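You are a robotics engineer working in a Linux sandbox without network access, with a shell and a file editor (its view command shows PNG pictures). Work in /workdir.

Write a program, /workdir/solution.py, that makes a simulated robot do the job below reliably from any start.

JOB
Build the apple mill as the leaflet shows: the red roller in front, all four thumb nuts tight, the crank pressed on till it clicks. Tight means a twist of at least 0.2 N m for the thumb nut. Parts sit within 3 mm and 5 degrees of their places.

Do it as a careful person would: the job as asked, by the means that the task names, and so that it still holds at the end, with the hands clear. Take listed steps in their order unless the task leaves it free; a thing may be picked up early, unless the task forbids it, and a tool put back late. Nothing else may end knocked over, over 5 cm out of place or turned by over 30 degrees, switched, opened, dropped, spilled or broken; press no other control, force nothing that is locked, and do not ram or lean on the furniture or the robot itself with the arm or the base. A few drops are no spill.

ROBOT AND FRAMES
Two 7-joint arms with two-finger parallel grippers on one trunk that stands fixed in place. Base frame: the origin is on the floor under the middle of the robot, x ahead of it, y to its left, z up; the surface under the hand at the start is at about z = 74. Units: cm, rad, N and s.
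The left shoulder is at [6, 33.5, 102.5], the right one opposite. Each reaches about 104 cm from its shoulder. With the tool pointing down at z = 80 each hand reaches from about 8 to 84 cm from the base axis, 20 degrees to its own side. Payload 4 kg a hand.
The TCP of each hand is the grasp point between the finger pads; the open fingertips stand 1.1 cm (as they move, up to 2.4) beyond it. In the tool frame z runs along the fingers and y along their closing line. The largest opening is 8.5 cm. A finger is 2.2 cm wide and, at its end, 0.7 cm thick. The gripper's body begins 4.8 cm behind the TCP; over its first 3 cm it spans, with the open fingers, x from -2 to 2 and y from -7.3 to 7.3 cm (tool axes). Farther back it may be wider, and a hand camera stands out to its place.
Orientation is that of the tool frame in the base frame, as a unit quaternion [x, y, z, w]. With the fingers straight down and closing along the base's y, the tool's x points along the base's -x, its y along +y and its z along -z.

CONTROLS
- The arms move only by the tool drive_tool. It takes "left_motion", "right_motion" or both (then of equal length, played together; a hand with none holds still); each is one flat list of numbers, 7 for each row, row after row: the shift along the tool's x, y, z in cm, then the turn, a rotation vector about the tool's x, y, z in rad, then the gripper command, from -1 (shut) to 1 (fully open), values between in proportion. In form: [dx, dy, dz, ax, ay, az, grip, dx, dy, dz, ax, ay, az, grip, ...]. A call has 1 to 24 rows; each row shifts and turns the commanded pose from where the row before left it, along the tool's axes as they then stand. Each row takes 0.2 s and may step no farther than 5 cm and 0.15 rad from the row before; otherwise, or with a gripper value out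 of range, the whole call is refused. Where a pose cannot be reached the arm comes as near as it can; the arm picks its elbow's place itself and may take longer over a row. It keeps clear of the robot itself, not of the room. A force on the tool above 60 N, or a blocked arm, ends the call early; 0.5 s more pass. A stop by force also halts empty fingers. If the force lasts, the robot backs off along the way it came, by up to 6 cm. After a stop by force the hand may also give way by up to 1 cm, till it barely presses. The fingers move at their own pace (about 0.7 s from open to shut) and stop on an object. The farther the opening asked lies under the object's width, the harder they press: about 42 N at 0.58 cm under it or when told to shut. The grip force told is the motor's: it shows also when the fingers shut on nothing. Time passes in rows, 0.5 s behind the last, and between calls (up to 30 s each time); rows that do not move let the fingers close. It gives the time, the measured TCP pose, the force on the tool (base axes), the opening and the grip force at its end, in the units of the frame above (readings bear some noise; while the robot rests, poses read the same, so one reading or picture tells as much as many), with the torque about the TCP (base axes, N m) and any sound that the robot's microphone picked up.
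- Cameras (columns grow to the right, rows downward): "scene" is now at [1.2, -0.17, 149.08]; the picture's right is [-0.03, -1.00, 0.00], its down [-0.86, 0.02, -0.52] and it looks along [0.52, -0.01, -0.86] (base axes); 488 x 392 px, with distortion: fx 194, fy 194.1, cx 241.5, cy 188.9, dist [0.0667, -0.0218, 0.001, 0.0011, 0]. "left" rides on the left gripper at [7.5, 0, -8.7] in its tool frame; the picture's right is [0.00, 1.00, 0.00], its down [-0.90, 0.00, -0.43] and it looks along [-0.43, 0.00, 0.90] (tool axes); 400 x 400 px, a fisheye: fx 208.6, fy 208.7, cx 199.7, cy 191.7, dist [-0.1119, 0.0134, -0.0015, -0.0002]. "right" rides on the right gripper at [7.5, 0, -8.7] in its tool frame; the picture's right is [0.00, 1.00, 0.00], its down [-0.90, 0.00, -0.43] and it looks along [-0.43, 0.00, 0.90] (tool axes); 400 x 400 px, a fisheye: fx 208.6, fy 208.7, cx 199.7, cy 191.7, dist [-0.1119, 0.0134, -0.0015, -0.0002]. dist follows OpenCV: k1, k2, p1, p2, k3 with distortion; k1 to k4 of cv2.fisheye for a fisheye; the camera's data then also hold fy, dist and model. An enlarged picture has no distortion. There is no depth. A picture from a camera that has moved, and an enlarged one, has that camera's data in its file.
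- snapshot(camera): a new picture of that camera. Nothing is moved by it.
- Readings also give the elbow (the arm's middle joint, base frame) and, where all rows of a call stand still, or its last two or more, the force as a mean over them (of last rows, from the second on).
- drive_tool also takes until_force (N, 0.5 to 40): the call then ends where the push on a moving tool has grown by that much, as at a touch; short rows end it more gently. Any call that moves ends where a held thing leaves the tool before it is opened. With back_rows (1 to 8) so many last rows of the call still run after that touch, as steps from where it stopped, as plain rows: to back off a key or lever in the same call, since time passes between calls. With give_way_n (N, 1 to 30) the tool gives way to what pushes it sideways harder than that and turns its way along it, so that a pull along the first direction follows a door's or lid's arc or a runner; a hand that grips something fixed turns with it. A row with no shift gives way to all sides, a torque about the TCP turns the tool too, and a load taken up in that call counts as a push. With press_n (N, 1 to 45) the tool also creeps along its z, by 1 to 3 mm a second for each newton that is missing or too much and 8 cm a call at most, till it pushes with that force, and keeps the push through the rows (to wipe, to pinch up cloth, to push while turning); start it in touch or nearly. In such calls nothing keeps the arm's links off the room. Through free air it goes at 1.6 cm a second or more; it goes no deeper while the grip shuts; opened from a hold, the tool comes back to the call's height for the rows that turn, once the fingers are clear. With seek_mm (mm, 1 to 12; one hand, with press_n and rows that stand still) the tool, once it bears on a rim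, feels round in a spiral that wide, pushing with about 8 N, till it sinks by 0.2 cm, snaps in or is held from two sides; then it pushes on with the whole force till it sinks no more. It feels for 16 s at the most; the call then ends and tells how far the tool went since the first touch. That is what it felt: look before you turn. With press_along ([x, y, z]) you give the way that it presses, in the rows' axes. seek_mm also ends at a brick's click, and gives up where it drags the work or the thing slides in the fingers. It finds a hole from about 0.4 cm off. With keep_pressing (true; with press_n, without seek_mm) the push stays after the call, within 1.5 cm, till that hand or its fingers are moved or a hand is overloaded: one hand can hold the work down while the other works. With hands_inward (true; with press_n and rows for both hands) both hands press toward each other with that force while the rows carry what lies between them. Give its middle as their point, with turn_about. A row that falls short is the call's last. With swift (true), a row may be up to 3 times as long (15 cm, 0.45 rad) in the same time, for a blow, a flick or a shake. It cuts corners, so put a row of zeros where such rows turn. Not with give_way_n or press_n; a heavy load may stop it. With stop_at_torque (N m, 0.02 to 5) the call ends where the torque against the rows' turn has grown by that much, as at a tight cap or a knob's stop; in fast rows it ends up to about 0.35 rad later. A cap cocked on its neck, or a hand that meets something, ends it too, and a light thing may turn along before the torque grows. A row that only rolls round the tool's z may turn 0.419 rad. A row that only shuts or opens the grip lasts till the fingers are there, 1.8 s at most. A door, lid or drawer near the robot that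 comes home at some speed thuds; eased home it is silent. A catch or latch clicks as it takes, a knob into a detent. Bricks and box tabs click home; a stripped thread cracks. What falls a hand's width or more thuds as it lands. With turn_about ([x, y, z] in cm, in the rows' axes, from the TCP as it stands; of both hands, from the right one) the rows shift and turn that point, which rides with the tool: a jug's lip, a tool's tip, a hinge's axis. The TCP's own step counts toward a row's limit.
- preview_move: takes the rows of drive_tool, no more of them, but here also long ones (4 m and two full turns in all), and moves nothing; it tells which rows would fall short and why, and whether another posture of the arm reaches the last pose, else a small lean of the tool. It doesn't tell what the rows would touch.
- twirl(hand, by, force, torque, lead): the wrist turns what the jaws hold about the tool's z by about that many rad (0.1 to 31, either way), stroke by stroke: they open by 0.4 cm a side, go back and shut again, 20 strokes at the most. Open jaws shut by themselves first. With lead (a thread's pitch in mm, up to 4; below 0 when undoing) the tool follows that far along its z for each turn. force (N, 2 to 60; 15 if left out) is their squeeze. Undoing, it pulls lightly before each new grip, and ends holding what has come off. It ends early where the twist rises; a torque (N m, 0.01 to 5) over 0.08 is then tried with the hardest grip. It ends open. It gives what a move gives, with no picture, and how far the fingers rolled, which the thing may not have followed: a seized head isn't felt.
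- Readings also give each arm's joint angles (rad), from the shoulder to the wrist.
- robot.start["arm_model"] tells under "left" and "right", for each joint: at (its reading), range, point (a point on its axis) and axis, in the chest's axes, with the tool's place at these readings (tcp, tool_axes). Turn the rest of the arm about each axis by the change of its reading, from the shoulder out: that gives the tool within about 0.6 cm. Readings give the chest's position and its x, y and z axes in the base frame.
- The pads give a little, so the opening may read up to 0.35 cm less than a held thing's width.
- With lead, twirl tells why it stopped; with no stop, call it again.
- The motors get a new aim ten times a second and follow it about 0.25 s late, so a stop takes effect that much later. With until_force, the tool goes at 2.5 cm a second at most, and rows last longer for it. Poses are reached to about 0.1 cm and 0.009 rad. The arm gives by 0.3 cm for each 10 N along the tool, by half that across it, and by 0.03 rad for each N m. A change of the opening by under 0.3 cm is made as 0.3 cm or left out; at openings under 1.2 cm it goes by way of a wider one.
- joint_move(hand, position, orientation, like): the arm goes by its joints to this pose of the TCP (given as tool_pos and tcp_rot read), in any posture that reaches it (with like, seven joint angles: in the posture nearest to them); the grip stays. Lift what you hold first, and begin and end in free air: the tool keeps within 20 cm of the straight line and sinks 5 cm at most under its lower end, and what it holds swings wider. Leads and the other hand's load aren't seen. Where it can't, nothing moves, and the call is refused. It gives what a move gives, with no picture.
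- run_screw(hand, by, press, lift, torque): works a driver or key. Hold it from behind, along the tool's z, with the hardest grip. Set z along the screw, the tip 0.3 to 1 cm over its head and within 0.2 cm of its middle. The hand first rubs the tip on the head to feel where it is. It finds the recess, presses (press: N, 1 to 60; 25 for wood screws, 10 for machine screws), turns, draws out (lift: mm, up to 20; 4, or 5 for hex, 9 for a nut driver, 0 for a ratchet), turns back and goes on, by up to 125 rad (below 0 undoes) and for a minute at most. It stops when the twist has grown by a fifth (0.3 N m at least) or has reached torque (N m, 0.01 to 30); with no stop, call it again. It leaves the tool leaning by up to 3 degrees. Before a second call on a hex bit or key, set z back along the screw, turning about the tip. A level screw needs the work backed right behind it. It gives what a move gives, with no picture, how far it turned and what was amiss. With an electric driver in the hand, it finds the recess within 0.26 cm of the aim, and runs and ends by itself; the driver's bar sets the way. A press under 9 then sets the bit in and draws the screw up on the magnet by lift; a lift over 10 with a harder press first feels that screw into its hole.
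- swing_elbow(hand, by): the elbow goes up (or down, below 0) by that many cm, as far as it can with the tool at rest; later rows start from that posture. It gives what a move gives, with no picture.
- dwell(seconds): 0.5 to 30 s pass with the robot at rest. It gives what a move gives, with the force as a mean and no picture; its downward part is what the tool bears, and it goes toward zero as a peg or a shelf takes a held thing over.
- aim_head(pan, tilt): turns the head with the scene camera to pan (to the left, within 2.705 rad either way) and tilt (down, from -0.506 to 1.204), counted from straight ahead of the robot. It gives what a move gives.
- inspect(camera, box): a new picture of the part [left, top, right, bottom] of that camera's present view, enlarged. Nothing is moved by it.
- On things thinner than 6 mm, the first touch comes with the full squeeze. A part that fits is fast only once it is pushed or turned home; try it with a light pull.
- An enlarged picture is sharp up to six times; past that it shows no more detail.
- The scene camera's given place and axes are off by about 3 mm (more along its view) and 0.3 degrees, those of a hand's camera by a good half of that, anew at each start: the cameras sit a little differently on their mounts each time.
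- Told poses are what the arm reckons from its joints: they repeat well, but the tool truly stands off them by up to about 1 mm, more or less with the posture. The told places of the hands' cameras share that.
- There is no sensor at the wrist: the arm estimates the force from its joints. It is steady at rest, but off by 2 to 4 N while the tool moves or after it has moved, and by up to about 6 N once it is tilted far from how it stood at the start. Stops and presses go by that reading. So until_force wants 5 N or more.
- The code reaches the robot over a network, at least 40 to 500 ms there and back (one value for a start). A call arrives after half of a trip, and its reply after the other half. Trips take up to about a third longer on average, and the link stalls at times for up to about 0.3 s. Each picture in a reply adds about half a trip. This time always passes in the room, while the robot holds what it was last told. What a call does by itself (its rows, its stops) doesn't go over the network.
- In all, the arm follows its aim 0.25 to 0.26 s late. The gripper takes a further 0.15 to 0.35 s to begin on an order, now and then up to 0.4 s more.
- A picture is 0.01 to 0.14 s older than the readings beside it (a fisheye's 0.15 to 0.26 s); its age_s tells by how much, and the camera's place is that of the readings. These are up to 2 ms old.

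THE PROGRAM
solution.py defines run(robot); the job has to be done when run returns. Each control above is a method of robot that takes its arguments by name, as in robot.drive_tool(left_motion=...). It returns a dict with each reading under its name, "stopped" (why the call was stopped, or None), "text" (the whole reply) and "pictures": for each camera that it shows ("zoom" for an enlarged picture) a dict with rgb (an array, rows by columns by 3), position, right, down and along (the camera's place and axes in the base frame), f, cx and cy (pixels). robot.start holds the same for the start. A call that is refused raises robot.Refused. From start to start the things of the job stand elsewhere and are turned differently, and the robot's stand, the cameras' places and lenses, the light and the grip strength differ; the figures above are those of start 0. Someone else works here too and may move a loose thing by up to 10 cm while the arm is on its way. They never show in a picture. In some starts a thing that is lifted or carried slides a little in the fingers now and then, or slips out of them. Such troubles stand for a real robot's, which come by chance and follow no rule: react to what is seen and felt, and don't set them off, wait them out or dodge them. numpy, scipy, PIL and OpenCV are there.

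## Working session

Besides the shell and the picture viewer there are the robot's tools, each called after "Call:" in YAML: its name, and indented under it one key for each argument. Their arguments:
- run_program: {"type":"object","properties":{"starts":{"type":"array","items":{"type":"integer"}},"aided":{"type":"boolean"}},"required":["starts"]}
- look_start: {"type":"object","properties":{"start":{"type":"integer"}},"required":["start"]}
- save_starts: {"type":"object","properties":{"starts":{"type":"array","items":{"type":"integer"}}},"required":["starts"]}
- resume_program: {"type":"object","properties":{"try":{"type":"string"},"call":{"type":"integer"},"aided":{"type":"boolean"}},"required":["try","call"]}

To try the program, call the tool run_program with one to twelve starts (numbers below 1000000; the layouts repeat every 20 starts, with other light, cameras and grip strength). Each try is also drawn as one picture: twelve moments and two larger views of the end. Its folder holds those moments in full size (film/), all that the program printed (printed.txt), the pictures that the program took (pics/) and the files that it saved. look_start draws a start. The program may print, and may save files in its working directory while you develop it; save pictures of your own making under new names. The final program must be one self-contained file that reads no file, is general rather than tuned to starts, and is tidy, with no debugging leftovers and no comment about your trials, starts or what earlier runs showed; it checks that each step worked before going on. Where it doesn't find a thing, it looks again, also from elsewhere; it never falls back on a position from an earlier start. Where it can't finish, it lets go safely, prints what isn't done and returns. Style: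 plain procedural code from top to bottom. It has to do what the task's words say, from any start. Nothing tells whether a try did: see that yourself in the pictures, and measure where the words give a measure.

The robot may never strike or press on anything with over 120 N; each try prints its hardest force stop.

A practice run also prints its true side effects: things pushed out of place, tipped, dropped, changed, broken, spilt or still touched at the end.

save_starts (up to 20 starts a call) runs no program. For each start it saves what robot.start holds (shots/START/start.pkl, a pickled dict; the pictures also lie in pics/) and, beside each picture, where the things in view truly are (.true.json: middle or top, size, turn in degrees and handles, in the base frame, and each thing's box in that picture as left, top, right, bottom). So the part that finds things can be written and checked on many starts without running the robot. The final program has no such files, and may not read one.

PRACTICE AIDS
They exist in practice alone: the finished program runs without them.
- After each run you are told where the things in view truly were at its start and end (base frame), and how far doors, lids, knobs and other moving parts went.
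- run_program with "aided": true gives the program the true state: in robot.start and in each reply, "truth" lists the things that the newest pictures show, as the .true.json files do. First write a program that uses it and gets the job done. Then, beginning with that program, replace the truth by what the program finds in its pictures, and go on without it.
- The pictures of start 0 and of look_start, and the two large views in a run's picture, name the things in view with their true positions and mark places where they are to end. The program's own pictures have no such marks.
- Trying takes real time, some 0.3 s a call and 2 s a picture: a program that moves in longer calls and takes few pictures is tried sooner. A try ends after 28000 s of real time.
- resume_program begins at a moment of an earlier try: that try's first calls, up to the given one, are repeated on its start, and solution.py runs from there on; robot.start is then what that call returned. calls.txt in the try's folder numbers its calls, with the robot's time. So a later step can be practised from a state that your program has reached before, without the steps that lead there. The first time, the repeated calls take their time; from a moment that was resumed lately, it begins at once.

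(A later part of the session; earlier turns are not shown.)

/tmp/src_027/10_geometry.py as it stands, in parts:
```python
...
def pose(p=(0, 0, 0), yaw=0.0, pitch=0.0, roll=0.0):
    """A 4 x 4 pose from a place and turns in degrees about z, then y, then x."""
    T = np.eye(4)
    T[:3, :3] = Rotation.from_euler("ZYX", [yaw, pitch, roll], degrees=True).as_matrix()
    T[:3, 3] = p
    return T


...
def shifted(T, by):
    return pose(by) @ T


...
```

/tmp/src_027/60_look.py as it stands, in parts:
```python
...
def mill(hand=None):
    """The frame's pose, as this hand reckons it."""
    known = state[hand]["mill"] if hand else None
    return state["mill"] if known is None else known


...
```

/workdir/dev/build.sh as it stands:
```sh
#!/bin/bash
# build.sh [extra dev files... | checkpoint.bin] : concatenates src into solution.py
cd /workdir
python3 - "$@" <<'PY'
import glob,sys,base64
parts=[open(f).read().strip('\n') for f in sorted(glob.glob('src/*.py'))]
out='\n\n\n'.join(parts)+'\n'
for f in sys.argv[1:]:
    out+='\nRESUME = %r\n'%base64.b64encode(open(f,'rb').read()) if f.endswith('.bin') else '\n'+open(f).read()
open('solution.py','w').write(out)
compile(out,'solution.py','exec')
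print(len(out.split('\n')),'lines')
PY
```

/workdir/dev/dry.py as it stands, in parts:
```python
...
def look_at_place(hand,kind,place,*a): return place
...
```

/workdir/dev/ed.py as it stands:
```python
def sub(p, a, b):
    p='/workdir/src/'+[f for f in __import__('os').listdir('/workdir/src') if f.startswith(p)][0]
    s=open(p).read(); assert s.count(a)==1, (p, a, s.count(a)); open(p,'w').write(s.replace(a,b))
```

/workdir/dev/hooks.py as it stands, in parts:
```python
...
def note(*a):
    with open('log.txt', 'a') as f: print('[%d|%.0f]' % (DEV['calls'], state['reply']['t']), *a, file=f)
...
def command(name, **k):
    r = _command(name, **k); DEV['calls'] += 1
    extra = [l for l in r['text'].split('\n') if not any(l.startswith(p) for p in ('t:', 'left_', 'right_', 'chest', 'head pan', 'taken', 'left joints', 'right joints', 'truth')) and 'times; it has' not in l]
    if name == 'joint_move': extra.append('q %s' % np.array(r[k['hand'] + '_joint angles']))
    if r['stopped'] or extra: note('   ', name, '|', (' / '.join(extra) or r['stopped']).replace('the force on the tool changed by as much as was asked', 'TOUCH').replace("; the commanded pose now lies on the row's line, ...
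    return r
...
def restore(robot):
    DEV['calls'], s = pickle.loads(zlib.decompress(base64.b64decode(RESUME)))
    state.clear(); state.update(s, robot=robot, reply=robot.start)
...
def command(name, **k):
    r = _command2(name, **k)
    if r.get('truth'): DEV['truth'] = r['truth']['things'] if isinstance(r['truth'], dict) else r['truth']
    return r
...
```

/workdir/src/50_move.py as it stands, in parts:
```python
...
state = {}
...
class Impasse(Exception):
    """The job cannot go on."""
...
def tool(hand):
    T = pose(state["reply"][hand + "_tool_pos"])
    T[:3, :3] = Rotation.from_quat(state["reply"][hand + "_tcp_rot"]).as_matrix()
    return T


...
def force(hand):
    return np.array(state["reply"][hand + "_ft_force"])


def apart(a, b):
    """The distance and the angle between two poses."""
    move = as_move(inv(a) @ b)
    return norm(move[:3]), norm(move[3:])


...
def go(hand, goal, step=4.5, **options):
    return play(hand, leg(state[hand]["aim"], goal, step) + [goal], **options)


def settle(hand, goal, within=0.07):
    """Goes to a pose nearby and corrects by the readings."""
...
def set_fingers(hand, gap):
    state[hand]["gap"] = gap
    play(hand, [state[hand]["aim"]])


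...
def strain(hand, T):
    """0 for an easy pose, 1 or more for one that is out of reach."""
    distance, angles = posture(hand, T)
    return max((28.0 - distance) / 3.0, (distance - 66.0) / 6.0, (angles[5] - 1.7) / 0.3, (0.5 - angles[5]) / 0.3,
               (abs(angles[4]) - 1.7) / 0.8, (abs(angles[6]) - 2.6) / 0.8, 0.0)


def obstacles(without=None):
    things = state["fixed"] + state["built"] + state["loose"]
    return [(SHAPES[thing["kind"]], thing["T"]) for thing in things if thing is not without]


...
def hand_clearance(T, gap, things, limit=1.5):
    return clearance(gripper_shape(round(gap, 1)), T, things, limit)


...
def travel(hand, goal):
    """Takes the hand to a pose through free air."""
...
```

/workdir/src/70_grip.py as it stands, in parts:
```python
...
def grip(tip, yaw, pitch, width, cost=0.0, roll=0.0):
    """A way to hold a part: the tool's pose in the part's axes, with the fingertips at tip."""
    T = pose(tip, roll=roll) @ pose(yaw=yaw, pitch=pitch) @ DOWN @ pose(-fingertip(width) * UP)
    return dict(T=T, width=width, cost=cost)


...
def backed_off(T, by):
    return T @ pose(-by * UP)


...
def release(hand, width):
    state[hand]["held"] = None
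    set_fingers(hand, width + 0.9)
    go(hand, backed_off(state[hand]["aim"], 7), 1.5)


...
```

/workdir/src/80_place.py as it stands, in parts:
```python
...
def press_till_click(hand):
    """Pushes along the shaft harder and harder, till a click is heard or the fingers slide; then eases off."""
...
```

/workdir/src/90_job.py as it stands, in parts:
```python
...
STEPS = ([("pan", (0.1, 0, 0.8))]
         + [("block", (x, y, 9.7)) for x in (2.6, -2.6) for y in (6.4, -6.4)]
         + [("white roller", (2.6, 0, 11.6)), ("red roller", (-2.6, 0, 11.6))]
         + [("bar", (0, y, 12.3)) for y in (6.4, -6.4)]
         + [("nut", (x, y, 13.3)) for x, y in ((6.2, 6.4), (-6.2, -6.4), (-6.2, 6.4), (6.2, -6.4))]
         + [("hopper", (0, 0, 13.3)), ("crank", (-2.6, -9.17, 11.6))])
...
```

```bash
cd /workdir && cat > /tmp/e4.py <<'E'
import sys; sys.path.insert(0,'/workdir/dev')
from ed import sub
sub('80','''    """Pushes along the shaft harder and harder, till a click is heard or the fingers slide; then eases off."""''',
'''    """Pushes along the shaft harder and harder, till it clicks or the hand slides or gives way; then eases off."""''')
sub('80','''        if not state["clicked"] and (tool(hand) - start)[:3, 3] @ mill()[:3, 1] < 0.8:''',
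'''        if not state["clicked"] and np.less(apart(start, tool(hand)), (0.8, 0.05)).all():''')
sub('80','''    for _ in range(3):
        command("dwell", seconds=3.0)''','''    for attempt in range(6):
        command("dwell", seconds=3.0)''')
sub('80','''        if abs(off) < 0.11 and apart(place, seen)[1] < 0.04:
            return''','''        if abs(off) < 0.09 + 0.02 * attempt and apart(place, seen)[1] < 0.04 + 0.07 * attempt:
            return''')
sub('80','''        go(hand, backed_off(handle, 9), 1.5)
''','''        go(hand, backed_off(handle, 9), 1.5)
    raise Impasse("the crank would not stay in the middle of its play")
''')
E
python3 /tmp/e4.py; cat > dev/r1.py <<'E'
def run(robot):
    restore(robot); hand='right'; arm=state[hand]
    crank=state['built'].pop(); at=np.array(STEPS[-1][1]); place=pose(at,pitch=90)
    def handle(sw): return mill(hand) @ place @ pose(pitch=sw) @ grip((7.4, -3.0, 0), 0, -45, 1.9, roll=90)["T"]
    def look():
        command("dwell", seconds=3.0)
        starts = [place @ pose(pitch=swing) for swing in (0, 4, -4, 8, -8, 12, -12, 18, -18)]
        return look_at_place(hand, "crank", place, starts, (0.04, 0.4, 0.04, 0.01, 0.1, 0.01))
    look()
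    for sw in (-4,-8,-14,8,14,0):
        note('SWING',sw)
        go(hand, handle(0), 0.5, until_force=8.0); set_fingers(hand,1.5); go(hand,handle(sw),0.1,until_force=10.); note(force(hand)); set_fingers(hand,7.0); go(hand,backed_off(handle(0),9),1.5)
        look()
    for lean in (45,60):
        touch = mill(hand) @ place @ grip((1.1*np.cos(np.radians(lean)), -3.2, 0), 0, -lean, 0.0, roll=90)["T"]
        before = shifted(touch, -2.0 * mill()[:3, 1]); arm['gap']=0.0
        note('PUSH',lean,strain(hand,touch),hand_clearance(touch,0.0,obstacles()))
        travel(hand, backed_off(before, 6)); settle(hand,before,0.15)
        go(hand, shifted(touch, 1.0 * mill()[:3, 1]), 0.3, until_force=8.0)
        state['clicked']=False; press_till_click(hand); go(hand,before,1.0)
    for lean in (40,50):
        hub = mill(hand) @ shifted(place,0.3*Y) @ grip((0.5,-1.0,0),0,-lean,2.6,0,90)['T']; arm['gap']=4.5
        note('HUB',lean)
        travel(hand,backed_off(hub,6)); go(hand,hub,0.5,until_force=8.); set_fingers(hand,0.0)
        state['clicked']=False; press_till_click(hand); release(hand,3.3)
    state['built'].append(crank)
    hop=[t for t in state['built'] if t['kind']=='hopper'][0]
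    print('done')
E
ls runs/027_start23/cp_* | tail -3; dev/build.sh dev/hooks.py dev/r1.py runs/027_start23/cp_530_crank.bin
```

```text
runs/027_start23/cp_457_nut.bin
runs/027_start23/cp_479_hopper.bin
runs/027_start23/cp_530_crank.bin
1833 lines
```

Call:
resume_program:
  try: "027_start23"
  call: 530
  aided: true

```text
start 23: the program ran to its end; ended at 1788 s after 98 calls; force stops 0; side effects: none; picture: runs/028_start23/film.png
truly, at the start (base frame, cm): pulp pan middle [43.1, 35.7, 76.5], turned 157.0 degrees; bearing block middle [28.5, 11.9, 75.3], turned 134.0 degrees; bearing block middle [28.3, 24.1, 75.3], turned -135.0 degrees; bearing block middle [33.5, 15.0, 75.3], turned -107.0 degrees; bearing block middle [32.1, 28.7, 75.3], turned -77.0 degrees; drive roller middle [39.1, 9.2, 77.1], turned -180.0 degrees; idle roller middle [46.9, 10.5, 77.1], turned 0.0 degrees; clamp bar middle [49.6, -28.5, 75.0], turned -87.0 degrees; clamp bar middle [54.8, -18.0, 75.0], turned -7.0 degrees; apple hopper middle [53.8, -44.1, 78.8], turned 51.0 degrees; thumb nut middle [26.1, -27.7, 74.8], turned -93.0 degrees; thumb nut middle [32.7, -40.4, 74.8], turned -119.0 degrees; thumb nut middle [28.0, -18.5, 74.8], turned -65.0 degrees; thumb nut middle [36.7, -29.8, 74.8], turned -68.0 degrees; mill crank middle [30.8, -54.0, 75.1], turned 72.0 degrees; mill leaflet middle [64.9, 12.6, 87.3], turned -90.0 degrees
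truly, at the end (base frame, cm): pulp pan middle [41.8, -12.0, 77.3], turned -90.0 degrees; bearing block middle [41.5, -5.6, 85.0], turned 90.0 degrees; bearing block middle [41.5, -18.4, 85.0], turned -90.0 degrees; bearing block middle [46.7, -18.4, 85.0], turned -90.0 degrees; bearing block middle [46.6, -5.6, 85.0], turned -90.0 degrees; drive roller middle [41.5, -13.0, 85.6], turned -180.0 degrees; idle roller middle [46.6, -12.0, 85.6], turned 0.0 degrees; clamp bar middle [44.0, -5.6, 87.4], turned -90.0 degrees; clamp bar middle [43.9, -18.3, 87.4], turned -90.0 degrees; apple hopper middle [44.0, -11.9, 92.1], turned 89.0 degrees; thumb nut middle [37.8, -18.4, 88.2], turned 87.0 degrees; thumb nut middle [50.2, -18.4, 88.2], turned 21.0 degrees; thumb nut middle [50.2, -5.6, 88.2], turned -170.0 degrees; thumb nut middle [37.8, -5.6, 88.2], turned 89.0 degrees; mill crank middle [41.2, -23.8, 82.3], turned 180.0 degrees; nutrient tin middle [39.0, 81.0, 74.9], turned -98.0 degrees
done
```

```bash
cd /workdir && grep -v -E "joint_move|frame" runs/028_start23/log.txt | sed 's/placed crank \[[^]]*\]/placed/' | cut -c1-150
```

```text
[533|1608] placed [0.09 0.26 0.02] [-0.21  4.62 -0.78] TRUE [-0.04 -0.11  0.07] yaw -180.0 tilt 90
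[533|1608] SWING -4
[536|1616] [-0.9  0.6 -1.9]
[541|1624] placed [0.1  0.25 0.01] [-0.25  5.21 -0.7 ] TRUE [-0.02 -0.11  0.08] yaw -180.0 tilt 90
[541|1624] SWING -8
[544|1633] [-2.  -1.3  1.8]
[549|1642] placed [0.1  0.31 0.01] [-0.26  1.85 -0.73] TRUE [-0.01 -0.02 -0.01] yaw 180.0 tilt 90
[549|1642] SWING -14
[552|1652] [-0.5 -2.1  0.1]
[557|1659] placed [0.08 0.33 0.01] [-0.26 -2.32 -0.74] TRUE [-0.04 -0.07 -0.01] yaw 1.0 tilt 90
[557|1659] SWING 8
[560|1669] [ 1.2  0.3 -1.4]
[565|1677] placed [0.06 0.3  0.01] [-0.15  5.03 -0.73] TRUE [ 0.01 -0.03  0.08] yaw -180.0 tilt 90
[565|1677] SWING 14
[568|1687] [0.9 0.5 0.5]
[573|1695] placed [-0.    0.24  0.  ] [ 0.09  6.05 -0.78] TRUE [-0.07 -0.11  0.07] yaw -180.0 tilt 90
[573|1695] SWING 0
[576|1703] [ 0.3  0.1 -1.2]
[581|1711] placed [0.03 0.25 0.02] [ 0.03  4.54 -0.8 ] TRUE [-0.07 -0.09  0.07] yaw -180.0 tilt 90
[581|1711] PUSH 45 0.05505209185837023 0.8049341486120869
[586|1721]     drive_tool | stopped in row 11 (right hand): TOUCH
[587|1722] press 16.0 [  -2.51  -13.71   12.47 -101.71 -101.02  -41.71] [ -2.7 -15.4   0.3]
[588|1724] press 24.0 [  -2.47  -13.7    12.48 -102.08 -101.08  -41.58] [ -5.3 -23.8   1. ]
[589|1726] press 32.0 [  -2.48  -13.68   12.5  -102.58 -101.12  -41.5 ] [ -6.2 -31.8   1.5]
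[590|1727] press 39.0 [  -2.48  -13.67   12.51 -102.97 -101.2   -41.22] [ -8.3 -38.6   2.1]
[591|1729] press 45.0 [  -2.48  -13.66   12.52 -103.38 -101.13  -41.26] [-10.4 -45.    3.7]
[592|1730] press 45.0 [  -2.48  -13.66   12.52 -103.38 -101.13  -41.26] [-10.5 -45.    3.6]
[594|1732] PUSH 60 0.0 0.7112049250882104
[598|1739]     drive_tool | stopped in row 11 (right hand): TOUCH
[599|1741] press 16.0 [  -2.57  -13.38   13.09 -110.68 -110.76  -29.33] [ -3.1 -15.8  -1.1]
[600|1742] press 24.0 [  -2.55  -13.35   13.11 -111.23 -110.82  -28.91] [ -4.4 -24.5  -0.8]
[601|1744] press 32.0 [  -2.54  -13.33   13.13 -111.75 -110.85  -28.63] [ -7.  -32.9  -0.3]
[602|1746] press 39.0 [  -2.53  -13.32   13.14 -112.02 -110.96  -28.5 ] [ -8.5 -38.2  -0.4]
[603|1747] press 45.0 [  -2.54  -13.3    13.15 -112.24 -111.34  -28.06] [ -8.1 -44.5   1.5]
[604|1749] press 45.0 [  -2.54  -13.29   13.16 -112.21 -111.47  -27.73] [ -7.4 -45.1   2. ]
[606|1751] HUB 40
[611|1761] press 16.0 [ -2.52 -11.65  12.61 -97.38 -98.08 -45.11] [ -2.3 -15.7   0.1]
[612|1763] press 24.0 [ -2.49 -11.64  12.62 -97.71 -98.1  -45.04] [ -4.6 -24.    1.3]
[613|1764] press 32.0 [ -2.46 -11.56  12.61 -98.35 -98.28 -44.82] [ -6.7 -31.8   2.8]
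[614|1766] press 39.0 [ -2.46 -10.7   12.59 -98.69 -98.32 -44.84] [ -6.9 -36.9   1.4]
[617|1770] HUB 50
[622|1780] press 16.0 [  -2.51  -11.36   12.96 -104.35 -104.43  -37.72] [ -2.3 -16.3   0.5]
[623|1781] press 24.0 [  -2.49  -11.35   12.97 -104.74 -104.51  -37.43] [ -4.2 -23.1   1. ]
[624|1783] press 32.0 [  -2.48  -11.32   12.98 -105.2  -104.66  -37.17] [ -7.1 -31.5   1.8]
[625|1784] press 39.0 [  -2.47   -9.84   12.95 -105.22 -104.52  -37.49] [ -3.9 -24.3  -0.6]
```

```bash
cd /workdir && ls && wc -l src/* && cat dev/build.sh && cat dev/hooks.py && cat src/00_head*
```

```text
dev
pics
runs
shots
solution.py
src
start0
   13 src/00_head.py
   73 src/10_geometry.py
  126 src/20_shapes.py
  164 src/25_parts.py
   87 src/30_fit.py
  122 src/40_find.py
  268 src/50_move.py
  231 src/60_look.py
  230 src/70_grip.py
  262 src/80_place.py
  113 src/90_job.py
 1689 total
#!/bin/bash
# build.sh [extra dev files... | checkpoint.bin] : concatenates src into solution.py
cd /workdir
python3 - "$@" <<'PY'
import glob,sys,base64
parts=[open(f).read().strip('\n') for f in sorted(glob.glob('src/*.py'))]
out='\n\n\n'.join(parts)+'\n'
for f in sys.argv[1:]:
    out+='\nRESUME = %r\n'%base64.b64encode(open(f,'rb').read()) if f.endswith('.bin') else '\n'+open(f).read()
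open('solution.py','w').write(out)
compile(out,'solution.py','exec')
print(len(out.split('\n')),'lines')
PY

# ======================= dev hooks (not part of the final program)
import pickle, time, base64, zlib
np.set_printoptions(precision=2, suppress=True, linewidth=170)
DEV = dict(calls=0)
def note(*a):
    with open('log.txt', 'a') as f: print('[%d|%.0f]' % (DEV['calls'], state['reply']['t']), *a, file=f)
def six(T):
    return np.r_[T[:3, 3], np.degrees(as_move(T)[3:])]
_command = command
def command(name, **k):
    r = _command(name, **k); DEV['calls'] += 1
    extra = [l for l in r['text'].split('\n') if not any(l.startswith(p) for p in ('t:', 'left_', 'right_', 'chest', 'head pan', 'taken', 'left joints', 'right joints', 'truth')) and 'times; it has' not in l]
    if name == 'joint_move': extra.append('q %s' % np.array(r[k['hand'] + '_joint angles']))
    if r['stopped'] or extra: note('   ', name, '|', (' / '.join(extra) or r['stopped']).replace('the force on the tool changed by as much as was asked', 'TOUCH').replace("; the commanded pose now lies on the row's line, as far along as the tool got", '')[:400])
    return r
def show(view, items, name):
    im = view['rgb'][..., ::-1].copy()
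    im = cv2.resize(im, None, fx=1.5, fy=1.5, interpolation=cv2.INTER_CUBIC)
    for k, (sh, T) in enumerate(items):
        _, px, _ = seen_edges(sh, T, view, [it for it in items if it[1] is not T])
        for u, v in (px + .5) * 1.5 - .5:
            cv2.circle(im, (int(u * 8), int(v * 8)), 6, [(255, 0, 255), (255, 255, 0)][k > 0], -1, cv2.LINE_AA, 3)
    if 'tool' in view: im = im[::-1, ::-1]
    name = '%03d_%s' % (DEV['calls'], name.replace(' ', ''))
    cv2.imwrite(name + '.jpg', im)
    pickle.dump(dict(view=slim(view), hand=state['busy'], gap=[opening(h) for h in SIDE], items=[([k for k in SHAPES if SHAPES[k] is s][0], T) for s, T in items],
                     world=[dict(t) for t in state['fixed'] + state['built'] + state['loose']]), open(name + '.pkl', 'wb'))
def slim(view):
    return {k: v for k, v in view.items() if k not in ('image', 'blockers')}
def checkpoint(name):
    s = {k: v for k, v in state.items() if k not in ('robot', 'reply')}
    def bare(v): return dict(slim(v), rgb=np.zeros_like(v['rgb']))
    s['scene'] = bare(s['scene'])
    for h in SIDE: s[h] = dict(s[h], lens=bare(s[h]['lens']))
    open('cp_%03d_%s.bin' % (DEV['calls'], name.replace(' ', '')), 'wb').write(zlib.compress(pickle.dumps((DEV['calls'], s))))
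    note('CHECKPOINT', name)
def restore(robot):
    DEV['calls'], s = pickle.loads(zlib.decompress(base64.b64decode(RESUME)))
    state.clear(); state.update(s, robot=robot, reply=robot.start)
RESUME = None
NAMES = {'pulp pan': 'pan', 'bearing block': 'block', 'drive roller': 'red roller', 'idle roller': 'white roller', 'clamp bar': 'bar', 'apple hopper': 'hopper', 'thumb nut': 'nut', 'mill crank': 'crank', 'mill leaflet': 'leaflet'}
def true_of(kind, T):
    tr = DEV.get('truth')
    if not tr: return ''
    m = middle_of(dict(kind=kind, T=T))
    c = [t for t in tr if NAMES.get(t['name']) == kind]
    if not c: return 'TRUE none'
    t = min(c, key=lambda t: norm(m - t['centre']))
    return 'TRUE %s yaw %s tilt %s' % (np.array(t['centre']) - m, t['yaw'], t['tilt'])
_command2 = command
def command(name, **k):
    r = _command2(name, **k)
    if r.get('truth'): DEV['truth'] = r['truth']['things'] if isinstance(r['truth'], dict) else r['truth']
    return r
_install = install
def install(kind, at):
    try: _install(kind, at)
    except Impasse as e:
        note('GAVE UP', kind, e); raise
    checkpoint(kind)
_prepare = prepare
def prepare():
    _prepare(); checkpoint('ready')
_run = run
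def run(robot):
    if not RESUME: return _run(robot)
    restore(robot)
    state.setdefault('clicked', False); state.setdefault('failed', []); state.setdefault('attempt', None)
    try:
        for kind, at in STEPS[len(state['built']):]: install(kind, at)
    except Impasse as e: print('Stopped', e)
    clear_hands()
_begin = begin
_clear_hands = clear_hands
def clear_hands():
    _clear_hands()
    r = state['robot'].snapshot(camera='scene')
    tr = r.get('truth')
    if not tr: return
    tr = tr['things'] if isinstance(tr, dict) else tr
    F = np.r_[np.round(mill()[:2, 3] + 0.0), 74.0]
    nominal = {'pan': [(-2.2, 0, 3.3)], 'block': [(x, y, 11.0) for x in (2.6, -2.6) for y in (6.4, -6.4)], 'white roller': [(2.6, 0, 11.6)], 'red roller': [(-2.6, -1.35, 11.6)],
               'bar': [(0, y, 13.4) for y in (6.4, -6.4)], 'nut': [(x, y, 14.2) for x in (6.2, -6.2) for y in (6.4, -6.4)], 'hopper': [(0, 0, 18.1)], 'crank': [(-2.6, -12.0, 8.2)]}
    out = []
    for t in tr:
        k = NAMES.get(t['name'])
        if k in nominal:
            e = min((np.array(t['centre']) - F - n for n in nominal[k]), key=norm)
            if norm(e) > 0.12 or k in ('crank', 'red roller', 'pan'): out.append('%s %s y%g t%g' % (k, e, t['yaw'], t['tilt']))
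    note('FINAL', len(tr), '; '.join(out))
"""Builds the apple mill: pan, bearing blocks, rollers, clamp bars, thumb nuts, hopper, crank.

Parts are found by matching their shapes to the pictures. Each is picked up, compared with its
place in one hand-camera picture, put in by feel and checked. Lengths are in cm."""
from functools import lru_cache
from itertools import product

import cv2
import numpy as np
from numpy.linalg import inv, norm
from scipy.optimize import least_squares
from scipy.spatial import ConvexHull
from scipy.spatial.transform import Rotation
```

```bash
cd /workdir && cat src/90_job*
```

```text
# ---------------------------------------------------------------- the job

STEPS = ([("pan", (0.1, 0, 0.8))]
         + [("block", (x, y, 9.7)) for x in (2.6, -2.6) for y in (6.4, -6.4)]
         + [("white roller", (2.6, 0, 11.6)), ("red roller", (-2.6, 0, 11.6))]
         + [("bar", (0, y, 12.3)) for y in (6.4, -6.4)]
         + [("nut", (x, y, 13.3)) for x, y in ((6.2, 6.4), (-6.2, -6.4), (-6.2, 6.4), (6.2, -6.4))]
         + [("hopper", (0, 0, 13.3)), ("crank", (-2.6, -9.17, 11.6))])


def goals_for(kind, at):
    """The poses in the frame's axes that will do for a part, each with a cost."""
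    if kind == "red roller":
        return [(abs(abs(pitch) - 45) / 30, pose(at, pitch=pitch)) for pitch in (-60, -45, -30, 30, 45, 60)]
    if kind == "crank":
        return [(abs(swing) / 10, pose(at, pitch=90 + swing)) for swing in range(-30, 31, 15)]
    return [(0.0, twin) for twin in twins(kind, pose(at))]


def prepare():
    """Finds the frame and the parts, and learns how the hands' cameras sit."""
    for hand in SIDE:
        park(hand)
    state["mill"] = find_frame()
    state["fixed"].append(dict(kind="frame", T=state["mill"]))
    state["fixed"].append(dict(kind="leaflet", T=find_leaflet()))
    survey()
    for hand in ("right", "left"):
        take_over(hand)
        calibrate(hand)
    for kind in WANTED:
        if missing(kind) > 0:
            search(kind, carry(mill(), (15, 0, 0)))
    note("frame", six(mill("left")), six(mill("right")), {k: missing(k) for k in WANTED if missing(k)})


def back_out():
    """After a mishap, takes the hand a little way out of the work."""
    hand = state["busy"]
    arm = state[hand]
    if arm["held"]:
        arm["held"]["failures"] += 1
        way = -mill()[:3, 1] if arm["held"]["kind"] == "crank" and not arm["held"]["aside"] else UP
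        if go(hand, shifted(arm["aim"], 2.5 * way), 0.5, until_force=25.0)["stopped"]:
            release(hand, arm["held"]["width"])
    elif hand_clearance(arm["aim"], arm["gap"], obstacles(), 4.0) < 4.0:
        go(hand, backed_off(arm["aim"], 6), 1.5)


def fetch(kind, goals):
    """Picks up the handiest part of a kind, after looking for any that has gone missing."""
    lost, state["lost"] = state["lost"], None
    if lost:
        forget(lost)
        search(lost["kind"], middle_of(lost))
    if not any(thing["kind"] == kind for thing in state["loose"]):
        search(kind, mill()[:3, 3])
    things = [thing for thing in state["loose"] if thing["kind"] == kind]
    if not things:
        raise Impasse("no " + kind + " is in sight")
    things = [thing for thing in things if thing.get("perched")] or things
    plans = [best_plan(thing, grips_for(kind), goals) for thing in things] if len(things) > 1 else [None]
    pick_up(things[int(np.argmin([plan["cost"] if plan else np.inf for plan in plans]))], goals)


def install(kind, at):
    """Gets one part into its place, trying again after a mishap."""
    trouble, troubled, state["failed"] = "the " + kind + " could not be gripped well", False, []
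    for _ in range(16):
        try:
            if troubled:
                troubled = False
                back_out()
            if not state[state["busy"]]["held"]:
                fetch(kind, goals_for(kind, at))
            hand = state["busy"]
            held = state[hand]["held"]
            if held["failures"] > 2:
                set_aside(hand, held["lay"])
            elif held["aside"]:
                set_aside(hand, held["goal"])
            else:
                return put_in(hand, at)
        except (Mishap, state["robot"].Refused) as mishap:
            note("MISHAP", mishap)
            trouble, troubled = mishap, True
            state["failed"] += [state["attempt"]] if state["attempt"] else []
    raise Impasse(trouble)


def clear_hands():
    """Lays down whatever is still held and parks both arms."""
    for hand in sorted(SIDE, key=lambda hand: hand != state["busy"]):
        try:
            if state[hand]["held"]:
                back_out()
                set_aside(hand, state[hand]["held"]["lay"])
            park(hand)
        except (Mishap, state["robot"].Refused) as mishap:
            print("The", hand, "hand is not parked:", mishap)


def run(robot):
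    begin(robot)
    try:
        prepare()
        for kind, at in STEPS:
            install(kind, at)
        print("The apple mill is built.")
    except (Mishap, Impasse, robot.Refused) as trouble:
        print("Stopped:", trouble)
        print("Not done:", ", ".join(kind for kind, _ in STEPS[len(state["built"]):]))
    clear_hands()
```

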